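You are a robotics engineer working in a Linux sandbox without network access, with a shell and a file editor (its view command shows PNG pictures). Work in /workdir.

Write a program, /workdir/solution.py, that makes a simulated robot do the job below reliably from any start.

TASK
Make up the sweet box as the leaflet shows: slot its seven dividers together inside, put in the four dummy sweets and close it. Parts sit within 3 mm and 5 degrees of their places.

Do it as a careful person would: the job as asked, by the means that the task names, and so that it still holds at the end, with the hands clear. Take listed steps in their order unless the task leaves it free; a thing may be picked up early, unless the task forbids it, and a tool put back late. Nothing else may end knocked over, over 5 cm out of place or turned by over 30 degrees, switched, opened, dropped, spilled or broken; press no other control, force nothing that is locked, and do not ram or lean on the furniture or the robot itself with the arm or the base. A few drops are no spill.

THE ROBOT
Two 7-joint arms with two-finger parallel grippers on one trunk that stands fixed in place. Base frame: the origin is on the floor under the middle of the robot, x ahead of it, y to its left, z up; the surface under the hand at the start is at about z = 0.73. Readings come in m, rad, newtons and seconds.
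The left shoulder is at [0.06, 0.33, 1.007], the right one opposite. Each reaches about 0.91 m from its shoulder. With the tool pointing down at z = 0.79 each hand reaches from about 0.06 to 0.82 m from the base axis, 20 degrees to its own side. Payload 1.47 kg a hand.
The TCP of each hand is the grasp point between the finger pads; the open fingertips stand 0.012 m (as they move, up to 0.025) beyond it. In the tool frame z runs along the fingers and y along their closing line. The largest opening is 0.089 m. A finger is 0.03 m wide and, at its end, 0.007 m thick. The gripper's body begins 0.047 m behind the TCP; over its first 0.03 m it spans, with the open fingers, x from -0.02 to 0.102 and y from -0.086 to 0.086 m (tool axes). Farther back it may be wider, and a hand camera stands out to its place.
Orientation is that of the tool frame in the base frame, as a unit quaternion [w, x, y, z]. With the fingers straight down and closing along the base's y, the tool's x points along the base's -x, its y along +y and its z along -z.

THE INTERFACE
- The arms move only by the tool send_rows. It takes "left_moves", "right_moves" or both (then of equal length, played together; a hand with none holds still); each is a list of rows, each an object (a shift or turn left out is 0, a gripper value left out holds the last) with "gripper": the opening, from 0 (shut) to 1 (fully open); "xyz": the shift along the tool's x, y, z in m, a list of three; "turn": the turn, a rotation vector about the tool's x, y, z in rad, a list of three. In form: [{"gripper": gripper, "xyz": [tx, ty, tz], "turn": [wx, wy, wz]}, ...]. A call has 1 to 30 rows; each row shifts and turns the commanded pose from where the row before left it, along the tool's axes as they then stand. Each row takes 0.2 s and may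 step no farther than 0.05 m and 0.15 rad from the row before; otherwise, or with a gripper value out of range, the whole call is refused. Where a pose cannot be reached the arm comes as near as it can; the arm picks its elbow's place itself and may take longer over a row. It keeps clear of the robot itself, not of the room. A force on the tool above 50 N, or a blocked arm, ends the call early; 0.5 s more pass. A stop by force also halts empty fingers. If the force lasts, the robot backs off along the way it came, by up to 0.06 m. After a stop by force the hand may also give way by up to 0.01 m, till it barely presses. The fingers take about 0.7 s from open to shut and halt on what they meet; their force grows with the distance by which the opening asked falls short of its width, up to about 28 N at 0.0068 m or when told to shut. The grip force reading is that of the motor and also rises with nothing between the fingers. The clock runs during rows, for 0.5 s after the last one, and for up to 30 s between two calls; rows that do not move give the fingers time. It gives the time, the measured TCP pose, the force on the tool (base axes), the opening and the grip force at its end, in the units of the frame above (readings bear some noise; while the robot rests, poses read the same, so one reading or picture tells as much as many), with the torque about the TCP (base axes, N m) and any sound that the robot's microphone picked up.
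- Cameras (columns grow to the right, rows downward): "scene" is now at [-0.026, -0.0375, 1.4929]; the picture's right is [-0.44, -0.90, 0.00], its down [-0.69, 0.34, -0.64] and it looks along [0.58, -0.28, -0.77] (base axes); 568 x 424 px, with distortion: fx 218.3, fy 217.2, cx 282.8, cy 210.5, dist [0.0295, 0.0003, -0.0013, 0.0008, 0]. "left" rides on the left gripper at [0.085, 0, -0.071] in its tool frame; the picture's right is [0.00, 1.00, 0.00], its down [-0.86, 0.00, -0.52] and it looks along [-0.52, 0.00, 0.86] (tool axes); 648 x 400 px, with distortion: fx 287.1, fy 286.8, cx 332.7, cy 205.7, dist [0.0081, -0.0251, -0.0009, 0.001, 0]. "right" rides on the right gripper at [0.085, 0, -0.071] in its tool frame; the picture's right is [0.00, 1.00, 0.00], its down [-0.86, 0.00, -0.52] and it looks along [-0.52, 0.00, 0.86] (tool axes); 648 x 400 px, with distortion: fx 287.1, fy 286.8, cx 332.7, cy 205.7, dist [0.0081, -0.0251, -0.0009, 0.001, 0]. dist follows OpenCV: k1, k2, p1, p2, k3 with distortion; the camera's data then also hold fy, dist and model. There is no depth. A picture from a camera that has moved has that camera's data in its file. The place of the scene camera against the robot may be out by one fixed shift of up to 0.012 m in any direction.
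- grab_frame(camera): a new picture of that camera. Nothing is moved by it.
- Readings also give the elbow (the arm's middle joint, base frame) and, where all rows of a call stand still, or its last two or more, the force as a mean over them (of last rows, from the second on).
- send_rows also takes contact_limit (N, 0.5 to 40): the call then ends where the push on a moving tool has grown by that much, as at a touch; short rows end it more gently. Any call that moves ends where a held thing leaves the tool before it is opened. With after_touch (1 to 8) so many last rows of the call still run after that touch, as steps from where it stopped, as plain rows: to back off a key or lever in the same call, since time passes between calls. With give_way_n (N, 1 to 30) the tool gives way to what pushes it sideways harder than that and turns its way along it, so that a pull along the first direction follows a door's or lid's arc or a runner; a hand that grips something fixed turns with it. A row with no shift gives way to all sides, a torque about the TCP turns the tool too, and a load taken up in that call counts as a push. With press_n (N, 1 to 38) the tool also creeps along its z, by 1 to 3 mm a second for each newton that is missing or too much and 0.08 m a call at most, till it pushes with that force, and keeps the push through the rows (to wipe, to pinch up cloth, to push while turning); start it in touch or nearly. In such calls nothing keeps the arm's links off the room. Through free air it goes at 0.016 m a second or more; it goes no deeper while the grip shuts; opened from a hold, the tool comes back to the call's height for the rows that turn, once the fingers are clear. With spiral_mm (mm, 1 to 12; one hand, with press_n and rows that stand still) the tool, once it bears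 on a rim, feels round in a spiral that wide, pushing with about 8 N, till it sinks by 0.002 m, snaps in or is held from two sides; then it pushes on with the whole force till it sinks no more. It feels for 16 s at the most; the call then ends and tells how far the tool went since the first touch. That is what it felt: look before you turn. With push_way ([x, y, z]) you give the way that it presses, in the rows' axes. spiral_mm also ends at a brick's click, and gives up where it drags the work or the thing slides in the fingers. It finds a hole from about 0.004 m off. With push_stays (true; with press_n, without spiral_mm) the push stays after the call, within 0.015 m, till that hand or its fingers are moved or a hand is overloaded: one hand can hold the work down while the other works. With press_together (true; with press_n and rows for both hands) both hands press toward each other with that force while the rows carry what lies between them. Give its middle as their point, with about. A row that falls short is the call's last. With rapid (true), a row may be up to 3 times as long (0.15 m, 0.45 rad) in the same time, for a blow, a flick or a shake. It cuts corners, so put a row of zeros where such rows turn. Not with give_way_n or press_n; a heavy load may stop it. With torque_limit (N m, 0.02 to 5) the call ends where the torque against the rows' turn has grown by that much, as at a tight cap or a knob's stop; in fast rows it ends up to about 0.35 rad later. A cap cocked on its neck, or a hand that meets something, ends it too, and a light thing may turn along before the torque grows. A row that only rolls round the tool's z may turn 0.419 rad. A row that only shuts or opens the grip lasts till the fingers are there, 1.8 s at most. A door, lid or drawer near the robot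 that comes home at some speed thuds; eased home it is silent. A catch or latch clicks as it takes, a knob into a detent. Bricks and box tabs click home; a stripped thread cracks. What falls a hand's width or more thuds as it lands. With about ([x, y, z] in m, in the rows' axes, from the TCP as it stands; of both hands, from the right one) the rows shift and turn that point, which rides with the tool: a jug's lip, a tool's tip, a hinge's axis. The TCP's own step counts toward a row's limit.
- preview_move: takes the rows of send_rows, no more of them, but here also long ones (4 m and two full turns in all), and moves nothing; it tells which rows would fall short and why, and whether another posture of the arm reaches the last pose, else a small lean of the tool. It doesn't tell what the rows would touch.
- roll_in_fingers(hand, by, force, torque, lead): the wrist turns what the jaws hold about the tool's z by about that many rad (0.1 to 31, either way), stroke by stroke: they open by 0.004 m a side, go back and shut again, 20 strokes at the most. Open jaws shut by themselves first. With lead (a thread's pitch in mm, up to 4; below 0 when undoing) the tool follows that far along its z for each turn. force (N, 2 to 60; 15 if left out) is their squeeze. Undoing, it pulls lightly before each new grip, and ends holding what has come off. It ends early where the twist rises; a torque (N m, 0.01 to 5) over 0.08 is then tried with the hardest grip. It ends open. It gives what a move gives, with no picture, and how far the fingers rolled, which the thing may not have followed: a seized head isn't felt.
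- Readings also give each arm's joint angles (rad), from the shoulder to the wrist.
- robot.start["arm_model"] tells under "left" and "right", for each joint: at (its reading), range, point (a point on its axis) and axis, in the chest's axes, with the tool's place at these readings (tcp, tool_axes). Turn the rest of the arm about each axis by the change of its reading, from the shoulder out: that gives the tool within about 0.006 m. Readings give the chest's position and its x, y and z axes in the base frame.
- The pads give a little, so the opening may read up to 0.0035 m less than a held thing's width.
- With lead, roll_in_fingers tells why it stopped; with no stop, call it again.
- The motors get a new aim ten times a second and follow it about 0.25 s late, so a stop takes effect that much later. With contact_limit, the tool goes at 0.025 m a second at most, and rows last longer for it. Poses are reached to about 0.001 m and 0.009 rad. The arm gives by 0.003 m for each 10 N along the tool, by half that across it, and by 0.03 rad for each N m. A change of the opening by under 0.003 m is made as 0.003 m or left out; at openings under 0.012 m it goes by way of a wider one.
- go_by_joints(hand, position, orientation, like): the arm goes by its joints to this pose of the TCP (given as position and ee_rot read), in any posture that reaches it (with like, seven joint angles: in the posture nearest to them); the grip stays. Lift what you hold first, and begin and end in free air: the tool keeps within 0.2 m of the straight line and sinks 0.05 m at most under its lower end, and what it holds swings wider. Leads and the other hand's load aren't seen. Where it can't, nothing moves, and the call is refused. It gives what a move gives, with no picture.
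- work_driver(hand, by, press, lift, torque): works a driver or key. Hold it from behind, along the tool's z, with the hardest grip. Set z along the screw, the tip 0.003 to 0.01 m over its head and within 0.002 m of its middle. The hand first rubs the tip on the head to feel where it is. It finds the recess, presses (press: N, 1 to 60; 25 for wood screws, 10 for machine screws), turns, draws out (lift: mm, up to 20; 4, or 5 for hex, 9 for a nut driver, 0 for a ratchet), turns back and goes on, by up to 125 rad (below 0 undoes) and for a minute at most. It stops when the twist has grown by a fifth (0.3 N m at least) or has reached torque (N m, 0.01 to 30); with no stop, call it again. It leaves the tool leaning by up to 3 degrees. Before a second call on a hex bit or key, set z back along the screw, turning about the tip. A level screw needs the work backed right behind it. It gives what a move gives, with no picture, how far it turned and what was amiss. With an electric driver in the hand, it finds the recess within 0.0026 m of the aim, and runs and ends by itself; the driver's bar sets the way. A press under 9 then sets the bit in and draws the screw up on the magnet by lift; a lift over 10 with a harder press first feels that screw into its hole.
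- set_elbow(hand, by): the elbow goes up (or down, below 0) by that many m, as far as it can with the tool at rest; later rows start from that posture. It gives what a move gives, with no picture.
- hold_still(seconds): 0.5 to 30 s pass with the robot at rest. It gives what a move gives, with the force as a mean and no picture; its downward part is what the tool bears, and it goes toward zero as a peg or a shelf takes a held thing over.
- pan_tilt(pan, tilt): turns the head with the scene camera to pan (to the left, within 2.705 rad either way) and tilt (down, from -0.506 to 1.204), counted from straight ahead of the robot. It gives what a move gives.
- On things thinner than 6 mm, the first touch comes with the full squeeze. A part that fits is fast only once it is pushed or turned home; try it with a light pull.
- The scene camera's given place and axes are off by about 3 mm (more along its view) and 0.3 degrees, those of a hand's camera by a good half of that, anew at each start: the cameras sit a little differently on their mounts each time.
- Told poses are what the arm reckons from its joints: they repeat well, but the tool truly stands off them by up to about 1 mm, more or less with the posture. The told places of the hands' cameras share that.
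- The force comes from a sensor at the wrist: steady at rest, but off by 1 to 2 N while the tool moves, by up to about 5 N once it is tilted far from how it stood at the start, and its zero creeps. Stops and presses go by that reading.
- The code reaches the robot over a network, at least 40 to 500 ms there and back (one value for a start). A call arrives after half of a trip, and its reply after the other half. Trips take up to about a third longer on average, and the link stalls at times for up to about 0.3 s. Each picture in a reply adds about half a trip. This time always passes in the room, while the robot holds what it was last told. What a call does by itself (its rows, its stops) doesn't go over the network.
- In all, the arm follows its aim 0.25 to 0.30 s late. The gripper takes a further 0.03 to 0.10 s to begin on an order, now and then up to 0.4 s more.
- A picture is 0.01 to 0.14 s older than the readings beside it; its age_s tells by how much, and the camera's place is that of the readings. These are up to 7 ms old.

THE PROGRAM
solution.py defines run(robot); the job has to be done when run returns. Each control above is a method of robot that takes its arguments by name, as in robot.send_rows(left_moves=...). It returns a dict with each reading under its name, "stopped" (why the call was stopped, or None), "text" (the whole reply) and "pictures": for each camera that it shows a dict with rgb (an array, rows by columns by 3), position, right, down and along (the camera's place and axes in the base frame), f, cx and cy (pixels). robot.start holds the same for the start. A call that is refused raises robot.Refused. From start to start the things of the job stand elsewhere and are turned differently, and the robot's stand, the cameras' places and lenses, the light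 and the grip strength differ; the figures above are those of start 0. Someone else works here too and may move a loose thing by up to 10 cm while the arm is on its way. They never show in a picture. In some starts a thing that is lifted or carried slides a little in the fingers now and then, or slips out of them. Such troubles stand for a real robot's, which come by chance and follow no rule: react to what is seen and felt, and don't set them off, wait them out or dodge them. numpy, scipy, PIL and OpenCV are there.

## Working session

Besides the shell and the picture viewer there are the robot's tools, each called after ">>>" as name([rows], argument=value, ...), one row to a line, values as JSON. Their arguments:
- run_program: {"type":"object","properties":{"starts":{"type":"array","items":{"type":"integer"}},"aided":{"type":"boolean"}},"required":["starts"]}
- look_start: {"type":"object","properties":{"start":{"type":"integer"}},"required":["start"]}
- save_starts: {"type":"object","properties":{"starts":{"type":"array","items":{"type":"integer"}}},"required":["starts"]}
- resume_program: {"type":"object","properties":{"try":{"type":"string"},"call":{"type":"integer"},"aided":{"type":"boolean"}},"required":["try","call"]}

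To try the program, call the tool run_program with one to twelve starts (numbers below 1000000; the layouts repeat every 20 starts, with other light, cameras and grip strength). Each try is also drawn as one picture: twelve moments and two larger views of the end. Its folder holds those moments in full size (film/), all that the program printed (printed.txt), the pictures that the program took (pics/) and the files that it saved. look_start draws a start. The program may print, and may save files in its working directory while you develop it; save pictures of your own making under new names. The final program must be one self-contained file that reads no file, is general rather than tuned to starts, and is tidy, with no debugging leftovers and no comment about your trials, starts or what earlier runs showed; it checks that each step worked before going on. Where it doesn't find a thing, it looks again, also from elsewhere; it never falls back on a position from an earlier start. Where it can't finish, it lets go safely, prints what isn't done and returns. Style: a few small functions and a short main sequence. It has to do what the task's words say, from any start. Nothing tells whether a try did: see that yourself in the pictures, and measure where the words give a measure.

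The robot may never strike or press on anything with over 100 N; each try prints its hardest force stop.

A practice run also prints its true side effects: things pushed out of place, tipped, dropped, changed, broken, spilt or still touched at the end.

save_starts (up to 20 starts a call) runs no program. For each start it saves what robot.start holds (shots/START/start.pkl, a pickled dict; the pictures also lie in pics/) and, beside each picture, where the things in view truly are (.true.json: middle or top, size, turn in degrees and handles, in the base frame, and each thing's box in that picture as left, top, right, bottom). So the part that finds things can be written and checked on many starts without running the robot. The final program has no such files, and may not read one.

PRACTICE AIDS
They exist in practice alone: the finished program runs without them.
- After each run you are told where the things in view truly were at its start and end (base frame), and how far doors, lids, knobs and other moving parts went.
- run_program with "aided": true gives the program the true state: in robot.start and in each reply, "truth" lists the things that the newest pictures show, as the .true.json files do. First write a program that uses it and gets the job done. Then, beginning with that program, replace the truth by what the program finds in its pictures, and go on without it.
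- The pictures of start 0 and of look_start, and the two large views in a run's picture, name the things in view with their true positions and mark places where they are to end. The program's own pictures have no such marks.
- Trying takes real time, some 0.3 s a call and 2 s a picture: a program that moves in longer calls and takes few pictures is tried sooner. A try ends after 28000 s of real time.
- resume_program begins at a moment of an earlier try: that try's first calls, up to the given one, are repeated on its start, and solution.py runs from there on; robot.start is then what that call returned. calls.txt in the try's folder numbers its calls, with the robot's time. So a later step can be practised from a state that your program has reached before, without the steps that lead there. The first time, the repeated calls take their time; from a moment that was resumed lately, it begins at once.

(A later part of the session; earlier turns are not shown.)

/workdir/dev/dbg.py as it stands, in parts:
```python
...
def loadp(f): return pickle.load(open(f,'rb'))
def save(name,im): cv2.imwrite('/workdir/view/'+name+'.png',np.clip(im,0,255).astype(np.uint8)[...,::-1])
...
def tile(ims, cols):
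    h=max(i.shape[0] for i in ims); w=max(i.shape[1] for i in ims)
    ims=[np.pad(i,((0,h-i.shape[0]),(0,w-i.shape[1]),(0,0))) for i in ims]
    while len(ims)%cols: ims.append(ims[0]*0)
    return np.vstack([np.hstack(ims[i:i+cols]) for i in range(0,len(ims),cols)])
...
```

>>> run_program(starts=[2], aided=true)

```text
start 2: the program ran to its end; ended at 1114 s after 922 calls; force stops 0; side effects: none; picture: runs/016_start2/film.png
truly, at the start (base frame, m): long divider middle [0.328, 0.08, 0.751], turned -90.0 degrees; long divider middle [0.436, 0.08, 0.751], turned -90.0 degrees; long divider middle [0.508, 0.08, 0.751], turned -90.0 degrees; short divider middle [0.292, 0.08, 0.751], turned -90.0 degrees; short divider middle [0.364, 0.08, 0.751], turned -90.0 degrees; short divider middle [0.4, 0.08, 0.751], turned -90.0 degrees; short divider middle [0.472, 0.08, 0.751], turned -90.0 degrees; green dummy sweet middle [0.535, -0.341, 0.753], turned 69.0 degrees; blue dummy sweet middle [0.506, -0.276, 0.753], turned 46.0 degrees; green dummy sweet middle [0.5, -0.185, 0.753], turned 90.0 degrees; blue dummy sweet middle [0.512, -0.11, 0.753], turned 124.0 degrees; window lid middle [0.373, -0.43, 0.758], turned -177.0 degrees; sweet box middle [0.365, -0.155, 0.755], turned -90.0 degrees; divider board middle [0.4, -0.155, 0.739], turned -90.0 degrees; sweet box leaflet middle [0.692, -0.156, 0.863], turned -97.0 degrees
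truly, at the end (base frame, m): long divider middle [0.343, -0.158, 0.754], turned -86.0 degrees; long divider middle [0.377, -0.156, 0.754], turned -86.0 degrees; long divider middle [0.411, -0.154, 0.754], turned -86.0 degrees; short divider middle [0.276, 0.081, 0.747], turned -95.0 degrees; short divider middle [0.38, -0.207, 0.754], turned 4.0 degrees; short divider middle [0.375, -0.139, 0.754], turned 4.0 degrees; short divider middle [0.378, -0.173, 0.754], turned 3.0 degrees; green dummy sweet middle [0.536, -0.341, 0.753], turned 69.0 degrees; blue dummy sweet middle [0.507, -0.276, 0.753], turned 45.0 degrees; green dummy sweet middle [0.502, -0.185, 0.753], turned 90.0 degrees; blue dummy sweet middle [0.514, -0.11, 0.753], turned 124.0 degrees; window lid middle [0.374, -0.43, 0.758], turned -177.0 degrees; sweet box middle [0.377, -0.156, 0.755], turned -86.0 degrees; divider board middle [0.402, -0.155, 0.739], turned -90.0 degrees
272 mishap put_in the short divider does not sit in its place
423 mishap insert the short divider does not go into its place
573 mishap insert the short divider does not go into its place
645 mishap take the fingers shut on nothing
712 mishap take the fingers shut on nothing
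779 mishap take the fingers shut on nothing
846 mishap take the fingers shut on nothing
917 mishap hand_over the short divider is not in the fingers
Not done: short divider, short divider, blue sweet, blue sweet, green sweet, green sweet, lid (the short divider is not in the fingers)
```

```bash
cd /workdir; head -110 runs/016_start2/log.txt | cut -c1-190
```

```text
0 get_ready
0 overview
1   jump left [0.33  0.45  0.999]
2   jump right [ 0.33 -0.45  1.  ]
3    fit overview box q1.00 [ 0.3638 -0.144   0.772 ] [-90.1   0.    0. ] d [-3.3  0.4 -0. ] [ 0.   0.  -1.9] err [-1.2 11.  -0. ] T yaw -90.0 tilt 0
3    fit overview lid q0.93 [ 0.3702 -0.4148  0.7602] [-176.6   -0.1   -0.1] d [ 1.2  3.2 -0.8] [-0.1 -0.1  1.6] err [-2.8 15.2 -0.3] T yaw -177.0 tilt 0
3    fit overview leaflet q0.61 [ 0.5946 -0.1335  0.7296] [-6.9  0.   0. ] d [ -3.6 -10.8  -0.4] [0.  0.  0.5] 
7    fit calibrate open fingers q0.59 [ 0.2516 -0.0301  1.0031] [ 81.3   0.4 148.6] d [1.  2.8 0.3] [-0. -0. -0.] 
9    fit measure_box box q0.99 [ 0.3652 -0.1545  0.773 ] [90.1  0.  -0.1] d [-10.5  -1.4   1. ] [-0.   0.   0.2] err [0.3 0.5 1. ] T yaw -90.0 tilt 0
12   jump left [0.33 0.45 1.  ]
16    fit calibrate open fingers q0.59 [ 0.2628 -0.2134  0.9977] [ 60.1  -0.1 148.6] d [-0.3 -0.2  4.5] [ 0. -0.  0.] 
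18    fit measure_box box q1.00 [ 0.3648 -0.1553  0.7722] [89.9  0.  -0.1] d [-0.8  0.4  0.2] [-0.1  0.  -0.2] err [-0.2 -0.3  0.2] T yaw -90.0 tilt 0
18 put_in long divider
18 take_stock long divider
18 look_over
21   jump right [ 0.33 -0.45  1.  ]
33    fit look_over box q0.99 [ 0.3657 -0.1548  0.7725] [90.2  0.2 -0. ] d [ 0.4 -0.9  0.5] [-0.   0.2  0.3] err [0.7 0.1 0.5] T yaw -90.0 tilt 0
33    fit look_over lid q1.00 [ 0.3743 -0.432   0.7612] [-176.7   -0.    -0. ] d [-2.7  6.1  0.1] [-0.  -0.  -0.1] err [ 1.3 -2.   0.7] T yaw -177.0 tilt 0
33    fit survey long divider q0.91 [0.5086 0.0806 0.7515] [-89.9  -0.    0.1] d [-0.6 -0.3  0.5] [ 0.1 -0.   0. ] err [0.6 0.6 0.5] T yaw -90.0 tilt 0
33    fit survey long divider q0.93 [0.4366 0.0804 0.7523] [90.2 -0.   1.6] d [2.5 0.3 1.3] [ 1.6 -0.   0.4] err [0.6 0.4 1.3] T yaw -90.0 tilt 0
33    fit survey short divider q0.91 [0.4728 0.0804 0.7525] [-89.9   0.   -0.5] d [-0.2 -0.7  1.5] [-0.5  0.   0. ] err [0.8 0.4 1.5] T yaw -90.0 tilt 0
33    fit survey long divider q0.95 [0.3286 0.08   0.7546] [-89.9  -0.4  -0.1] d [1.9 0.1 3.6] [-0.1 -0.4 -0.3] err [ 0.6 -0.   3.6] T yaw -90.0 tilt 0
33    fit survey short divider q0.94 [0.4001 0.0802 0.7545] [90.   0.2 -0.9] d [3.1 1.5 3.5] [-0.9  0.2  0.3] err [0.1 0.2 3.5] T yaw -90.0 tilt 0
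33    fit survey short divider q0.89 [0.3639 0.0801 0.756 ] [-89.9   0.   -0.8] d [ 0. -1.  5.] [-0.8  0.  -0. ] err [-0.1  0.1  5. ] T yaw -90.0 tilt 0
33    fit survey short divider q0.81 [0.2919 0.08   0.7527] [90.   0.1 -0.4] d [ 0.7 -0.6  1.7] [-0.4  0.1 -0.1] err [-0.1  0.   1.7] T yaw -90.0 tilt 0
33 look_over
36   jump left [0.33 0.45 1.  ]
48    fit look_over box q0.98 [ 0.3649 -0.1547  0.7725] [89.9  0.1  0.1] d [ 0.6 -0.   0.5] [ 0.1  0.1 -0. ] err [-0.2  0.3  0.5] T yaw -90.0 tilt 0
48    fit look_over lid q0.91 [ 0.3721 -0.4307  0.7604] [-177.1   -0.1   -0. ] d [ 2.1 -1.4 -0.6] [-0.  -0.1 -0.4] err [-0.9 -0.7 -0.1] T yaw -177.0 tilt 0
48    fit survey blue sweet q0.95 [ 0.5057 -0.2764  0.7526] [-63.3  -1.6  -0.7] d [-1.6  0.1  1.6] [-0.7 -1.6 -0.4] err [-0.3 -0.4 -0.4] T yaw 46.0 tilt 0
48    fit survey blue sweet q0.85 [ 0.5121 -0.1101  0.7521] [-64.9  -0.5  -0. ] d [-0.4  0.9  1.1] [-0.  -0.5 -0.7] err [ 0.1 -0.1 -0.9] T yaw 124.0 tilt 0
48    fit survey green sweet q0.88 [ 0.5    -0.1852  0.7518] [-70.7  -1.4  -0.2] d [-1.  -0.1  0.8] [-0.2 -1.4  0.2] err [-0.  -0.2 -1.2] T yaw 90.0 tilt 0
48 look_over
60    fit look_over box q0.94 [ 0.3654 -0.1548  0.7722] [89.8  0.   0.3] d [ 0.5 -0.5  0.2] [ 0.3  0.  -0.1] err [0.3 0.2 0.2] T yaw -90.0 tilt 0
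60    fit look_over lid q0.93 [ 0.3725 -0.43    0.7601] [-177.    -0.1    0.1] d [-0.5 -0.6 -0.9] [ 0.1 -0.1  0.1] err [-0.5 -0.  -0.4] T yaw -177.0 tilt 0
60    fit survey green sweet q0.80 [ 0.5354 -0.3413  0.7512] [-96.3  -0.9   0.7] d [-1.  -1.2  0.2] [ 0.7 -0.9  0.5] err [ 0.4 -0.3 -1.8] T yaw 69.0 tilt 0
60    fit survey short divider q0.32 [ 0.6528 -0.2816  0.7464] [-11.   -2.1  32.6] d [1.9 1.8 1.1] [12.4 -1.9  2.1] err [ 180.8 -361.6   -4.6] T yaw -90.0 tilt 0
60   choose ('right', array([0.509, 0.081, 0.751]), array([90.1,  0. ,  0. ]), 'grip', 0, 'twist 132 strain 0.19')
60 pick_up right
65    fit pick_up long divider q0.86 [0.508  0.0802 0.7509] [89.9 -0.3  0.1] d [-0.5  0.6 -0.1] [ 0.1 -0.3 -0.1] err [-0.   0.2 -0.1] T yaw -90.0 tilt 0
67   feel False left [-0.4  0.5  0.1] z 0.7765 F [-0.4, 0.1, 0.2] M [-0.01, -0.05, 0.0]
69   take 0.0022 24.3 F [0.0, 0.2, 0.2]
70 insert right long divider
74    fit measure_hold long divider q1.00 [ 0.3992 -0.1548  0.7897] [89.7 -0.2 -0.4] d [ 0.5  0.1 -0. ] [-0.  0.  0.] err [ 0.2  0.2 -0.3] T yaw -90.0 tilt 0
74    fit measure_box box q1.00 [ 0.3647 -0.1547  0.7724] [89.9  0.1  0. ] d [0.6 0.1 0.4] [0.  0.1 0. ] err [-0.3  0.3  0.4] T yaw -90.0 tilt 0
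82   feel True left [-0.3 -0.   2.9] z 0.7796 F [0.1, -0.3, 1.1] M [0.05, 0.03, 0.01]
84 press_home right
87   feel True left [-0.9  0.3  4. ] z 0.7903 F [-0.3, -0.4, 1.0] M [0.07, -0.04, 0.0]
93    fit measure_box box q1.00 [ 0.3646 -0.1542  0.7726] [89.9  0.2 -0.1] d [0.4 0.2 0.6] [-0.1  0.2 -0. ] err [-0.4  0.7  0.6] T yaw -90.0 tilt 0
93    fit is_in_place long divider q0.92 [ 0.3989 -0.1542  0.7542] [90.  -0.1  0.1] d [ 0.1 -0.3  0.2] [ 0.1 -0.1  0.1] err [-0.1  0.8  0.2] T yaw -90.0 tilt 0
93 put_in long divider
93   choose ('right', array([0.437, 0.08 , 0.751]), array([90.2,  0. ,  0. ]), 'grip', 0, 'twist 137 strain 0.22')
93 pick_up right
98    fit pick_up long divider q0.73 [0.4357 0.0801 0.7507] [90.  -0.6 -0.1] d [-0.3  0.9 -0.3] [-0.1 -0.6 -0.2] err [-0.3  0.1 -0.3] T yaw -90.0 tilt 0
100   feel False left [ 0.5  0.9 -0.5] z 0.7760 F [-0.1, -0.3, 0.5] M [0.04, -0.02, 0.0]
102   take 0.0022 24.4 F [0.7, -0.4, 0.2]
103 insert right long divider
107    fit measure_hold long divider q1.00 [ 0.3655 -0.1549  0.7889] [89.8  0.2  0. ] d [ 0.5 -0.1  0. ] [ 0.  -0.  -0.1] err [-0.5  0.1 -0.1] T yaw -90.0 tilt 1
107    fit measure_box box q1.00 [ 0.3645 -0.1547  0.7722] [89.9  0.1 -0. ] d [-0.5  0.   0.2] [-0.   0.1 -0. ] err [0.5 0.3 0.2] T yaw -90.0 tilt 0
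118   feel True left [0.  0.2 2.9] z 0.7788 F [0.2, -0.3, 0.7] M [0.09, 0.02, 0.01]
120 press_home right
123   feel True left [0.1 0.5 4. ] z 0.7903 F [-0.1, -0.2, 1.2] M [-0.01, -0.01, 0.0]
129    fit measure_box box q1.00 [ 0.3646 -0.1545  0.7725] [89.9  0.2 -0. ] d [ 0.2 -0.1  0.5] [-0.   0.2  0. ] err [-0.4  0.5  0.5] T yaw -90.0 tilt 0
129    fit is_in_place long divider q0.87 [ 0.3649 -0.1543  0.7542] [90.2 -0.1  0.1] d [ 0.2 -0.3  0.2] [ 0.1 -0.1  0.4] err [0.9 0.7 0.2] T yaw -90.0 tilt 0
129 put_in long divider
129   choose ('right', array([0.329, 0.08 , 0.751]), array([90.1,  0. ,  0. ]), 'grip', 0, 'twist 147 strain 0.29')
129 pick_up right
134    fit pick_up long divider q0.78 [0.3276 0.0801 0.7509] [89.9 -0.3 -0.1] d [ 0.2  1.  -0.1] [-0.1 -0.3 -0.2] err [ 0.6  0.1 -0.1] T yaw -90.0 tilt 0
136   feel False left [ 0.4  0.2 -0.1] z 0.7764 F [0.1, 0.0, 0.6] M [-0.01, 0.01, 0.01]
138   take 0.0022 23.9 F [0.1, -0.1, 0.4]
139 insert right long divider
143    fit measure_hold long divider q1.00 [ 0.3312 -0.1541  0.7893] [89.9  0.1 -0.1] d [-0.3 -0.2 -0. ] [0. 0. 0.] err [ 0.2 -0.1  0.3] T yaw -90.0 tilt 0
143    fit measure_box box q1.00 [ 0.3647 -0.1547  0.7724] [89.9  0.1 -0. ] d [-0.2 -0.1  0.4] [-0.   0.1 -0. ] err [-0.3  0.3  0.4] T yaw -90.0 tilt 0
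149   feel True left [-0.4 -0.4 29.9] z 0.8065 F [0.0, -0.2, 0.0] M [0.01, 0.0, -0.01]
152    fit measure_hold long divider q1.00 [ 0.3307 -0.1545  0.789 ] [89.9  0.1 -0.1] d [ 0.4  0.  -0. ] [-0.  0.  0.] err [-0.3  0.5 -0. ] T yaw -90.0 tilt 0
152    fit measure_box box q1.00 [ 0.3645 -0.1542  0.7725] [89.8  0.1 -0. ] d [0.4 0.2 0.5] [-0.   0.1 -0.1] err [-0.5 -0.3  0.5] T yaw -90.0 tilt 0
163   feel True left [-0.5 -0.8  2.9] z 0.7795 F [-0.3, -0.3, 0.8] M [-0.03, -0.03, -0.01]
165 press_home right
168   feel True left [ 0.4 -0.4  4. ] z 0.7903 F [-0.3, -0.4, 1.3] M [0.0, -0.03, 0.01]
173    fit measure_box box q1.00 [ 0.3644 -0.1543  0.7728] [89.7  0.1  0. ] d [-0.   0.1  0.8] [ 0.   0.1 -0.1] err [-0.6 -0.3  0.8] T yaw -90.0 tilt 0
173    fit is_in_place long divider q0.90 [ 0.3312 -0.1541  0.7542] [90.1 -0.1  0.1] d [ 0.  -0.7  0.2] [ 0.1 -0.1  0.4] err [ 0.2 -0.1  0.2] T yaw -90.0 tilt 0
173 put_in short divider
173   choose ('right', array([0.473, 0.08 , 0.751]), array([90.1,  0. ,  0. ]), 'grip', 0, 'twist 135 strain 0.21')
173 pick_up right
178    fit pick_up short divider q0.99 [0.4713 0.0802 0.7509] [90.  -0.2 -2. ] d [-0.3  1.5 -0.1] [-2.  -0.2 -0.1] err [ 0.3  0.2 -0.1] T yaw -90.0 tilt 0
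180   feel False left [-0.  -0.2 -0.6] z 0.7789 F [0.1, -0.2, 0.1] M [0.03, 0.02, 0.0]
182   take 0.0022 24.3 F [-0.1, -0.1, 0.5]
183 insert right short divider
187    fit measure_hold short divider q0.73 [ 0.3642 -0.1714  0.7899] [-180.    -0.2   -0.5] d [-0.  -0.2 -0. ] [ 0.   0.  -0.1] err [ 0.2  0.6 -0.1] T yaw 0.0 tilt 1
187    fit measure_box box q1.00 [ 0.3643 -0.1543  0.7721] [89.8 -0.  -0.1] d [0.  0.1 0.1] [-0.1 -0.   0. ] err [-0.7 -0.3  0.1] T yaw -90.0 tilt 0
195   feel True left [-0.1 -0.3 11.5] z 0.7906 F [0.0, -0.6, 1.0] M [0.06, 0.01, 0.0]
197 press_home right
200   feel True left [ 0.6 -0.1  4.1] z 0.7904 F [0.0, 0.0, 0.6] M [-0.01, 0.01, 0.0]
206    fit measure_box box q0.98 [ 0.3641 -0.1547  0.7722] [89.8  0.  -0.1] d [-0.4  0.2  0.2] [-0.1  0.  -0. ] err [ 0.1 -0.7  0.2] T yaw -90.0 tilt 0
206    fit is_in_place short divider q0.61 [ 0.3636 -0.1717  0.754 ] [179.6  -0.5  -0. ] d [0.5 0.  0. ] [-0.  -0.5 -0.1] err [-0.4 -0.7  0. ] T yaw 0.0 tilt 0
206 put_in short divider
206   choose ('right', array([0.4  , 0.08 , 0.751]), array([90.,  0.,  0.]), 'grip', 0, 'twist 140 strain 0.24')
206 pick_up right
211    fit pick_up short divider q0.99 [0.3993 0.08   0.7507] [90.  -0.3 -2.4] d [-0.1  0.8 -0.3] [-2.4 -0.3 -0. ] err [ 0.3  0.  -0.3] T yaw -90.0 tilt 0
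213   feel False left [ 0.2  0.1 -0.3] z 0.7792 F [0.1, 0.1, 0.1] M [-0.01, 0.02, 0.0]
215   take 0.0022 23.5 F [0.4, -0.2, 0.9]
216 insert right short divider
220    fit measure_hold short divider q0.73 [ 0.3654 -0.1372  0.7893] [179.7   0.4  -0. ] d [-0.3 -0.1 -0. ] [-0.  0. -0.] err [ 0.4 -0.2  0.3] T yaw 0.0 tilt 0
220    fit measure_box box q1.00 [ 0.3638 -0.1546  0.7723] [89.8  0.  -0.1] d [0.1 0.3 0.3] [-0.1  0.   0.1] err [-0.1 -0.6  0.3] T yaw -90.0 tilt 0
228   feel True left [ 0.3 -0.2 11.1] z 0.7906 F [0.1, -0.5, 1.3] M [0.0, 0.02, 0.01]
230 press_home right
233   feel True left [ 0.1 -0.7  3.9] z 0.7902 F [0.3, -0.4, 0.4] M [0.07, 0.05, 0.01]
239    fit measure_box box q1.00 [ 0.3638 -0.1547  0.7724] [89.8 -0.  -0.1] d [-0.1  0.1  0.4] [-0.1 -0.  -0. ] err [-0.2 -0.7  0.4] T yaw -90.0 tilt 0
239    fit is_in_place short divider q0.56 [ 0.3633 -0.1376  0.754 ] [179.6  -0.5   0. ] d [ 0.5 -0.1 -0. ] [ 0.  -0.5 -0.2] err [-0.7 -0.6 -0. ] T yaw 0.0 tilt 0
239 put_in short divider
```

```bash
cd /workdir; sed -n '111,215p' runs/016_start2/log.txt | grep -v "look_over\|jump" | cut -c1-175 | head -75
```

```text
239   choose ('right', array([0.364, 0.08 , 0.751]), array([90.1,  0. ,  0. ]), 'grip', 0, 'twist 143 strain 0.26')
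239 pick_up right
244    fit pick_up short divider q0.97 [0.3633 0.08   0.7508] [90.  -0.2 -2.4] d [-0.1  0.6 -0.2] [-2.4 -0.2 -0.1] err [ 0.3 -0.  -0.2] T yaw -90.0 tilt 0
246   feel False left [ 0.3  0.2 -0.2] z 0.7793 F [-0.1, -0.1, 0.1] M [0.03, -0.01, 0.0]
248   take 0.0022 24.7 F [-0.2, -0.1, 0.1]
249 insert right short divider
253    fit measure_hold short divider q0.76 [ 0.3637 -0.2063  0.7894] [-180.     0.1    0.2] d [ 0.3 -0.1 -0. ] [-0.   0.  -0.1] err [ 0.7 -0.3  0.4] T yaw 0.0 tilt 0
253    fit measure_box box q1.00 [ 0.3638 -0.1543  0.7722] [89.8  0.  -0.1] d [ 0.4 -0.   0.2] [-0.1  0.  -0. ] err [-0.2 -0.3  0.2] T yaw -90.0 tilt 0
261   feel True left [ 0.4  0.1 11.6] z 0.7907 F [0.1, -0.6, 1.6] M [0.05, 0.02, 0.01]
263 press_home right
266   feel True left [ 0.3 -0.6  4.1] z 0.7904 F [-0.4, -0.5, 1.3] M [0.06, -0.04, 0.0]
272    fit measure_box box q0.99 [ 0.3638 -0.1545  0.7724] [89.8  0.1 -0.1] d [-0.2  0.   0.4] [-0.1  0.1  0. ] err [-0.2 -0.5  0.4] T yaw -90.0 tilt 0
272    fit is_in_place short divider q0.44 [ 0.3634 -0.2056  0.754 ] [179.2  -0.3  -0. ] d [0.2 0.1 0. ] [-0.  -0.3 -0.6] err [-0.6 -0.6  0. ] T yaw 0.0 tilt 2
272 MISHAP in put_in the short divider does not sit in its place
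272 free_hands
276 overview
277    fit overview box q0.94 [ 0.3633 -0.1434  0.7723] [-90.1  -0.    0. ] d [-6.2  0.7  0.3] [ 0. -0. -1.] err [-0.6 10.6  0.3] T yaw -90.0 tilt 0
277    fit overview lid q0.92 [ 0.3701 -0.4149  0.7602] [-176.6   -0.1   -0.1] d [ 2.7  3.1 -0.8] [-0.1 -0.1  2.1] err [-2.9 15.1 -0.3] T yaw -177.0 tilt 0
277    fit overview leaflet q0.61 [ 0.5946 -0.1336  0.7297] [-6.8  0.   0. ] d [-0.2 -8.2 -0.3] [ 0.   0.  -0.5] 
277 put_in short divider
277 take_stock short divider
289    fit survey short divider q0.92 [ 0.3635 -0.2059  0.7538] [-0.3 -0.   0.2] d [0.1 1.9 2.8] [ 0.2 -0.  -0.3] err [-0.5 -0.9 -0.2] T yaw 0.0 tilt 2
289    fit survey blue sweet q0.93 [ 0.5122 -0.1102  0.7518] [-13.9  -1.   -0.2] d [-0.9 -0.5  0.8] [-0.2 -1.  -0.4] err [ 0.2 -0.2 -1.2] T yaw 124.0 tilt 0
289    fit survey blue sweet q0.99 [ 0.506  -0.2769  0.7522] [-4.2 -1.  -1.2] d [-0.3 -0.3  1.2] [-1.2 -1.   0.2] err [-0.  -0.9 -0.8] T yaw 46.0 tilt 0
289    fit survey short divider q0.94 [0.2917 0.0802 0.7529] [90.1  0.3 -0.2] d [-2.6  0.   1.9] [-0.2  0.3  0.4] err [0.7 0.2 1.9] T yaw -90.0 tilt 0
289    fit survey green sweet q0.98 [ 0.5005 -0.1857  0.7512] [101.9   1.3  -1. ] d [1.3 1.9 0.2] [-1.   1.3  1. ] err [ 0.5 -0.7 -1.8] T yaw 90.0 tilt 0
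331    fit survey green sweet q0.77 [ 0.5351 -0.341   0.7516] [-22.8  -0.1  -0.7] d [-1.4  0.4  0.6] [-0.7 -0.1 -0.6] err [ 0.1 -0.  -1.4] T yaw 69.0 tilt 0
331    fit survey short divider q0.28 [ 0.655  -0.2789  0.7543] [-3.2  0.   0.3] d [ 2.4 -2.   3.3] [0.3 0.  0.5] err [291.  -73.9   0.3] T yaw 0.0 tilt 2
331    fit survey short divider q0.29 [ 0.645  -0.2824  0.7363] [-14.5  14.4  34.7] d [1.4 0.3 0.5] [ 7.8 -2.2  2.4] err [281.  -77.4 -17.7] T yaw 0.0 tilt 2
331    fit survey short divider q0.38 [ 0.6676 -0.2741  0.7566] [ -1.9  -5.1 -31. ] d [ 0.1 -0.5  0.7] [-22.8  -7.9  -0.5] err [303.6 -69.1   2.6] T yaw 0.0 tilt 2
331   choose ('right', array([0.292, 0.08 , 0.751]), array([90.1,  0. ,  0. ]), 'grip', 0, 'twist 150 strain 0.32')
331 pick_up right
336    fit pick_up short divider q0.99 [0.2913 0.0798 0.7506] [90.1 -0.3 -2.3] d [-0.4  0.4 -0.4] [-2.3 -0.3 -0.1] err [ 0.3 -0.2 -0.4] T yaw -90.0 tilt 0
338   feel False left [ 0.8 -0.1 -0.5] z 0.7790 F [0.1, -0.3, 0.2] M [0.06, 0.02, 0.0]
340   take 0.0022 24.0 F [-0.1, -0.2, 0.1]
341 insert right short divider
345    fit measure_hold short divider q0.61 [ 0.362  -0.2051  0.789 ] [179.5   0.2  -0.1] d [ 2.6 -0.5  0. ] [-0.  -0.  -0.2] err [-2.   0.9  0. ] T yaw 0.0 tilt 0
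345    fit measure_box box q1.00 [ 0.3639 -0.1541  0.7722] [89.8  0.  -0.1] d [ 0.4 -0.1  0.2] [-0.1  0.   0. ] err [-0.1 -0.1  0.2] T yaw -90.0 tilt 0
355   feel True left [ 0.4  0.  27.3] z 0.8063 F [0.0, -0.8, 1.2] M [0.12, 0.06, 0.0]
358    fit measure_hold short divider q0.53 [ 0.3636 -0.2056  0.7889] [179.9  -0.4   0.3] d [-0.6  0.   0. ] [-0. -0. -0.] err [-1.4  0.4 -0.1] T yaw 0.0 tilt 0
358    fit measure_box box q1.00 [ 0.3651 -0.1545  0.7721] [90.2  0.  -0.1] d [-0.5 -1.2  0.1] [-0.1  0.   0.4] err [0.1 0.5 0.1] T yaw -90.0 tilt 0
362   feel True left [ 0.3 -0.6 29.6] z 0.8086 F [-0.3, -0.8, 0.0] M [0.12, -0.04, -0.01]
365    fit measure_hold short divider q0.45 [ 0.3645 -0.2062  0.7894] [-179.6   -0.4    0.2] d [0.4 0.  0. ] [-0.  0. -0.] err [-2.5  0.8  0.4] T yaw 1.0 tilt 1
365    fit measure_box box q1.00 [ 0.3657 -0.1548  0.7722] [90.5  0.  -0.1] d [-0.3 -0.7  0.2] [-0.1  0.   0.3] err [-0.2  0.2  0.2] T yaw -89.0 tilt 0
373   feel True left [ 0.3  0.1 28.1] z 0.8071 F [0.0, -0.5, 0.2] M [0.09, 0.0, -0.01]
376    fit measure_hold short divider q0.47 [ 0.365  -0.2063  0.7895] [-179.3   -0.1   -0.4] d [ 0.3 -0.3  0. ] [-0.   0.  -0.2] err [-2.   0.7 -0.5] T yaw 1.0 tilt 1
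376    fit measure_box box q1.00 [ 0.3661 -0.1546  0.7723] [90.6  0.  -0.1] d [ 0.2 -0.4  0.3] [-0.1  0.   0.1] err [0.1 0.4 0.3] T yaw -89.0 tilt 0
386   feel True left [ 0.3 -0.2 27. ] z 0.8059 F [-0.2, -0.7, 0.8] M [0.11, 0.07, 0.0]
389    fit measure_hold short divider q0.66 [ 0.3676 -0.2062  0.7887] [-179.     0.1    0.1] d [-0.8  0.7  0. ] [ 0.  -0.   0.4] err [-1.4 -0.2 -0.3] T yaw 1.0 tilt 1
389    fit measure_box box q1.00 [ 0.368  -0.1555  0.7723] [91.4  0.  -0.1] d [-0.9 -1.9  0.3] [-0.1  0.   0.7] err [ 0.1 -0.5  0.3] T yaw -88.0 tilt 0
393   feel True left [ 0.2 -0.1 29.9] z 0.8088 F [-0.2, -0.4, 0.2] M [0.07, -0.03, 0.0]
396    fit measure_hold short divider q0.53 [ 0.3682 -0.2071  0.789 ] [-178.8   -0.3   -0.1] d [ 1.1 -0.5  0. ] [-0.  -0.  -0.1] err [-2.8  0.9  0. ] T yaw 1.0 tilt 1
396    fit measure_box box q1.00 [ 0.3684 -0.1556  0.7722] [91.5  0.  -0.1] d [-0.1 -0.3  0.2] [-0.1  0.   0.1] err [0.4 0.4 0.2] T yaw -88.0 tilt 0
406   feel True left [ 0.5  0.5 29.6] z 0.8085 F [-0.2, -0.4, 0.3] M [0.06, -0.02, -0.01]
409    fit measure_hold short divider q0.71 [ 0.3692 -0.2063  0.7883] [-178.2    0.1   -0.1] d [0.2 0.4 0. ] [ 0.  -0.   0.2] err [-2.8 -0.3 -0.7] T yaw 2.0 tilt 2
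409    fit measure_box box q1.00 [ 0.3691 -0.1557  0.7719] [91.8  0.  -0.1] d [-0.2 -0.7 -0.1] [-0.1  0.   0.3] err [ 0.1  0.3 -0.1] T yaw -88.0 tilt 0
413   feel True left [ 0.7  0.5 28.7] z 0.8076 F [-0.9, -0.5, 0.5] M [0.05, -0.05, -0.01]
416    fit measure_hold short divider q0.53 [ 0.369  -0.2071  0.7891] [-178.4    0.1   -0.1] d [-0.2 -0.1  0. ] [-0. -0. -0.] err [-3.  -0.1  0.1] T yaw 2.0 tilt 2
416    fit measure_box box q1.00 [ 0.369  -0.1559  0.7722] [91.8  0.  -0.1] d [-0.1  0.1  0.2] [-0.1  0.   0. ] err [-0.   0.1  0.2] T yaw -88.0 tilt 0
422   feel True left [-0.2 -0.5 30. ] z 0.8089 F [0.0, -0.5, 0.1] M [0.09, 0.0, -0.01]
423 MISHAP in insert the short divider does not go into its place
423 free_hands
426   feel True left [ 0.1 -0.4  1.1] z 0.7806 F [-0.3, -0.8, 1.0] M [0.12, -0.03, 0.0]
431 overview
432    fit overview box q0.96 [ 0.3686 -0.1452  0.7722] [91.9  0.  -0. ] d [10.6  5.1  0.2] [-0.   0.   3.9] err [-0.4 10.8  0.2] T yaw -88.0 tilt 0
432    fit overview lid q0.91 [ 0.3702 -0.415   0.7602] [-176.5   -0.1   -0.1] d [ 2.   3.2 -0.8] [-0.1 -0.1  1.8] err [-2.8 15.  -0.3] T yaw -177.0 tilt 0
432    fit overview leaflet q0.61 [ 0.5945 -0.1336  0.7297] [-6.9  0.   0. ] d [ -0.3 -10.7  -0.3] [0.  0.  0.1] 
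432 put_in short divider
432 take_stock short divider
445    fit survey short divider q0.94 [ 0.3711 -0.2081  0.7527] [1.9 0.1 0.9] d [0.4 0.8 1.7] [ 0.9  0.1 -0.2] err [ 0.1 -2.1 -1.3] T yaw 2.0 tilt 0
445    fit survey blue sweet q0.98 [ 0.5061 -0.2773  0.7517] [-13.1  -1.4  -0.9] d [ 0.2 -0.3  0.7] [-0.9 -1.3 -0.5] err [ 0.1 -1.3 -1.3] T yaw 46.0 tilt 0
445    fit survey short divider q0.94 [0.2922 0.0811 0.7523] [89.9  0.2  0. ] d [ 0.3 -0.4  1.3] [ 0.   0.2 -0.4] err [0.2 0.1 1.3] T yaw -90.0 tilt 0
445    fit survey blue sweet q0.93 [ 0.5122 -0.1102  0.7518] [-34.2  -0.9   0.2] d [-0.9 -0.2  0.8] [ 0.2 -0.9 -0.8] err [ 0.2 -0.2 -1.2] T yaw 124.0 tilt 0
445    fit survey green sweet q0.96 [ 0.5004 -0.1857  0.7511] [26.9 -0.7 -1.2] d [0.1 0.6 0.1] [-1.2 -0.7  1.7] err [ 0.4 -0.7 -1.9] T yaw 90.0 tilt 0
475    fit survey short divider q0.24 [ 0.6456 -0.3004  0.7576] [-25.4 -13.  141.5] d [-0.8  2.1 -5.8] [-2.1  7.7  4.7] err [274.6 -94.4   3.6] T yaw 2.0 tilt 0
```

```bash
cd /workdir; awk '$1>572' runs/016_start2/log.txt | grep -v "look_over\|jump\|overview\|sweet\|q0\.[0-3]" | cut -c1-175 | head -60; cat > dev/show.py <<'E'
import sys,glob
from dbg import *
run=glob.glob(f'/workdir/runs/{sys.argv[1]}*')[0]; sc=float(sys.argv[2]); cols=int(sys.argv[3])
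ims=[]
for n in sys.argv[4:]:
    im=loadp(f'{run}/p{int(n):04d}.pkl')['pic']['rgb'].copy()
    im=cv2.resize(im,None,fx=sc,fy=sc,interpolation=cv2.INTER_AREA); cv2.putText(im,n,(4,16),0,.55,(0,255,255),1); ims.append(im)
save('m',tile(ims,cols))
E
ls runs/016_start2/p0[6-9]*.pkl | xargs -n1 basename | tr '\n' ' '
```

```text
573 MISHAP in insert the short divider does not go into its place
573 free_hands
576   feel True left [ 0.1 -0.5  9.6] z 0.7890 F [0.0, -0.8, 0.9] M [0.12, 0.01, -0.01]
582 put_in short divider
582 take_stock short divider
595    fit survey short divider q0.88 [ 0.3786 -0.2085  0.7526] [3.7 0.1 0.9] d [1.3 0.8 1.6] [ 0.9  0.1 -0.1] err [ 0.6 -1.5 -1.4] T yaw 4.0 tilt 0
609    fit survey short divider q0.46 [0.2812 0.0771 0.7594] [-89.8  -0.   -0.5] d [2.  6.7 8.4] [-0.5 -0.   0.5] err [ 9.2 -2.9 13.4] T yaw -90.0 tilt 120
609    fit survey short divider q0.97 [0.2719 0.0799 0.7476] [-89.7  -0.3 120.2] d [ 7.7  3.2 -1.7] [9.3 2.3 3.4] err [-0.1 -0.1  1.6] T yaw -90.0 tilt 120
636    fit survey short divider q0.40 [ 0.6635 -0.271   0.7467] [177.8  17.   29.8] d [-0.3  0.4 -0.4] [24.1 19.5 -4.2] err [285.5 -64.   -7.3] T yaw 4.0 tilt 0
636   choose ('right', array([0.272, 0.08 , 0.748]), array([  90.3,    0.3, -120.2]), 'grip', 6, 'twist 170 strain 0.56')
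636 pick_up right
641    fit pick_up short divider q0.96 [0.2713 0.0811 0.7466] [  90.     0.  -120.2] d [1.2 0.5 1. ] [ 0.1  0.4 -0.1] err [-0.7  1.1  0.6] T yaw -90.0 tilt 120
643   feel True left [-0.7  0.1  5.1] z 0.7692 F [0.2, -0.7, 1.7] M [0.08, -0.04, 0.02]
645 MISHAP in take the fingers shut on nothing
645 free_hands
651 put_in short divider
651 take_stock short divider
663    fit survey short divider q0.50 [0.2812 0.08   0.7412] [90.   0.4  0.3] d [ 2.1 -5.8 -9.8] [ 0.3  0.4 -0.2] err [ 9.2  0.  -4.8] T yaw -90.0 tilt 120
663    fit survey short divider q0.65 [0.2626 0.0801 0.752 ] [90.1  0.2 -0.1] d [ 0.3 -0.1  1. ] [-0.1  0.2 -0.1] err [-9.4  0.1  6. ] T yaw -90.0 tilt 120
663    fit survey short divider q0.99 [0.2719 0.0801 0.7467] [-89.7   0.3 120. ] d [-0.6  3.7 -0.2] [ 4.1 -0.7  4.5] err [-0.1  0.1  0.7] T yaw -90.0 tilt 120
691    fit survey short divider q0.77 [ 0.375  -0.2086  0.7533] [ 4.6 -0.4  0.7] d [2.8 1.5 2.3] [ 0.7 -0.4  0.9] err [-3.  -1.6 -0.7] T yaw 4.0 tilt 0
703   choose ('right', array([0.272, 0.08 , 0.747]), array([  90.3,   -0.3, -120. ]), 'grip', 6, 'twist 170 strain 0.56')
703 pick_up right
708    fit pick_up short divider q0.93 [0.271  0.0805 0.7468] [  90.   -0. -120.] d [ 0.3 -0.6  0.6] [-0.   0.1  0.4] err [-1.   0.5  0.8] T yaw -90.0 tilt 120
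710   feel True left [-0.4 -0.4  5.1] z 0.7697 F [0.3, -0.5, 0.6] M [0.11, 0.07, 0.05]
712 MISHAP in take the fingers shut on nothing
712 free_hands
718 put_in short divider
718 take_stock short divider
730    fit survey short divider q0.69 [0.2651 0.0803 0.7454] [90.2 -0.1  1.2] d [ 1.3  0.4 -5.6] [ 1.2 -0.1  0.8] err [-6.9  0.3 -0.6] T yaw -90.0 tilt 120
730    fit survey short divider q0.98 [0.2719 0.0803 0.7464] [-89.8   0.1 120. ] d [8.1 2.  0.5] [16.4 -0.2  1.2] err [-0.1  0.3  0.4] T yaw -90.0 tilt 120
757    fit survey short divider q0.74 [ 0.3752 -0.2083  0.7538] [ 4.5 -0.5  0.5] d [3.3 1.3 2.8] [ 0.5 -0.5  0.6] err [-2.8 -1.3 -0.2] T yaw 4.0 tilt 0
757    fit survey short divider q0.75 [ 0.3729 -0.2092  0.7525] [ 5.7 -2.8  1.4] d [ 5.  -0.7 -1.6] [-0.6 -2.3  1.4] err [-5.1 -2.2 -1.5] T yaw 4.0 tilt 0
769   choose ('right', array([0.272, 0.08 , 0.746]), array([-89.8,   0.1, 120. ]), 'grip', 5, 'twist -12 strain 2.03')
769 pick_up right
775    fit pick_up short divider q0.94 [0.2714 0.0798 0.7469] [-90.1  -0.1 120.1] d [0.5 0.7 0.2] [ 0.1 -0.2  0.2] err [-0.6 -0.2  0.9] T yaw -90.0 tilt 120
777   feel True left [-0.5  0.   5.4] z 0.7698 F [0.3, -1.0, 1.9] M [0.08, 0.0, 0.03]
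779 MISHAP in take the fingers shut on nothing
779 free_hands
785 put_in short divider
785 take_stock short divider
797    fit survey short divider q0.47 [0.2815 0.0796 0.7407] [90.   0.2  0.3] d [  2.1  -6.2 -10.3] [ 0.3  0.2 -0.7] err [ 9.5 -0.4 -5.3] T yaw -90.0 tilt 120
797    fit survey short divider q0.65 [0.2629 0.0803 0.7513] [90.   0.2 -0.3] d [ 1.9 -0.4  0.3] [-0.3  0.2  0.3] err [-9.1  0.3  5.3] T yaw -90.0 tilt 120
797    fit survey short divider q0.99 [0.2721 0.0802 0.7464] [-89.8   0.2 119.8] d [ 4.3  4.7 -0. ] [9.2 0.4 3.8] err [0.1 0.2 0.4] T yaw -90.0 tilt 120
825    fit survey short divider q0.74 [ 0.375  -0.2086  0.7533] [ 4.6 -0.5  0.8] d [7.5 1.4 2.3] [ 0.8 -0.5 -0.2] err [-3.  -1.6 -0.7] T yaw 4.0 tilt 0
825    fit survey short divider q0.75 [ 0.3758 -0.208   0.7544] [-175.6    0.6   -1.3] d [-5.4  1.  -2.3] [-0.7  5.8  3.1] err [-2.2 -1.   0.4] T yaw 4.0 tilt 0
837   choose ('right', array([0.272, 0.08 , 0.746]), array([  90.2,   -0.2, -119.8]), 'grip', 4, 'twist 169 strain 0.55')
837 pick_up right
842    fit pick_up short divider q0.94 [0.2711 0.0807 0.7466] [  90.    -0.  -119.9] d [ 0.5 -0.7  0.7] [-0.1  0.1  0.3] err [-0.9  0.7  0.6] T yaw -90.0 tilt 120
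844   feel True left [ 0.9 -0.4  4.9] z 0.7693 F [0.0, -0.7, 2.4] M [0.13, 0.01, 0.05]
846 MISHAP in take the fingers shut on nothing
846 free_hands
852 put_in short divider
852 take_stock short divider
864    fit survey short divider q0.50 [0.28   0.0807 0.7438] [90.   0.1 -0.2] d [ 2.1 -4.4 -7.2] [-0.2  0.1  2.5] err [ 9.   0.7 -2.2] T yaw -90.0 tilt 119
864    fit survey short divider q0.57 [0.2639 0.0804 0.7468] [90.1  0.   1.4] d [-1.2  0.3 -4.2] [1.4 0.  0.9] err [-7.1  0.4  0.8] T yaw -90.0 tilt 119
864    fit survey short divider q0.98 [0.2716 0.0802 0.7463] [90.2 -0.2 61.1] d [1.1 2.5 1.2] [-17.1   1.   -3.2] err [0.6 0.2 0.3] T yaw -90.0 tilt 119
892    fit survey short divider q0.80 [ 0.3761 -0.2083  0.7534] [4.  0.  0.8] d [4.3 1.6 2.4] [0.8 0.  0.2] err [-1.9 -1.3 -0.6] T yaw 4.0 tilt 0
904   choose ('right', array([0.272, 0.08 , 0.746]), array([-89.8,   0.2, 118.9]), 'grip', 3, 'twist -12 strain 2.06')
904 pick_up right
p0601.pkl p0605.pkl p0609.pkl p0616.pkl p0620.pkl p0624.pkl p0628.pkl p0632.pkl p0636.pkl p0641.pkl p0651.pkl p0655.pkl p0659.pkl p0663.pkl p0667.pkl p0671.pkl p0675.pkl p0683.pkl p0687.pkl p0691.pkl p0695.pkl p0699.pkl p0703.pkl p0708.pkl p0718.pkl p0722.pkl p0726.pkl p0730.pkl p0734.pkl p0738.pkl p0741.pkl p0749.pkl p0753.pkl p0757.pkl p0761.pkl p0765.pkl p0769.pkl p0775.pkl p0785.pkl p0789.pkl p0793.pkl p0797.pkl p0801.pkl p0805.pkl p0809.pkl p0817.pkl p0821.pkl p0825.pkl p0829.pkl p0833.pkl p0837.pkl p0842.pkl p0852.pkl p0856.pkl p0860.pkl p0864.pkl p0868.pkl p0872.pkl p0876.pkl p0884.pkl p0888.pkl p0892.pkl p0896.pkl p0900.pkl p0904.pkl p0910.pkl p0917.pkl 
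```

```bash
cd /workdir/dev; python show.py 016 0.8 2 272 609 641 917; tail -12 ../runs/016_start2/log.txt | cut -c1-180
```

```text
904    fit survey short divider q0.05 [ 0.6662 -0.2775  0.7709] [ 9.   7.  16.7] d [ 0.  -1.   0.1] [ 3.3 -6.5  2.9] err [288.2 -70.5  16.9] T yaw 4.0 tilt 0
904   choose ('right', array([0.272, 0.08 , 0.746]), array([-89.8,   0.2, 118.9]), 'grip', 3, 'twist -12 strain 2.06')
904 pick_up right
910    fit pick_up short divider q0.96 [0.271  0.0798 0.7464] [-90.2  -0.1 118.9] d [0.4 0.3 0.5] [ 0.  -0.2  0.4] err [ 0.  -0.2  0.4] T yaw -90.0 tilt 119
912   feel True left [-0.4 -1.4  2.7] z 0.7665 F [-1.3, -0.6, -0.3] M [0.05, 0.0, 0.03]
914   take 0.0202 2.5 F [-4.5, 0.8, -0.8]
915 hand_over right short divider
917    fit measure_hold short divider q0.00 [0.271  0.079  0.8229] [-90.2  -0.3 119. ] d [ 0. -0. -0.] [0. 0. 0.] err [-5.  -2.  75.9] T yaw -95.0 tilt 113
917 MISHAP in hand_over the short divider is not in the fingers
917 free_hands
922   jump right [ 0.33 -0.45  1.  ]
END calls 922 cpu 80.870066173
```

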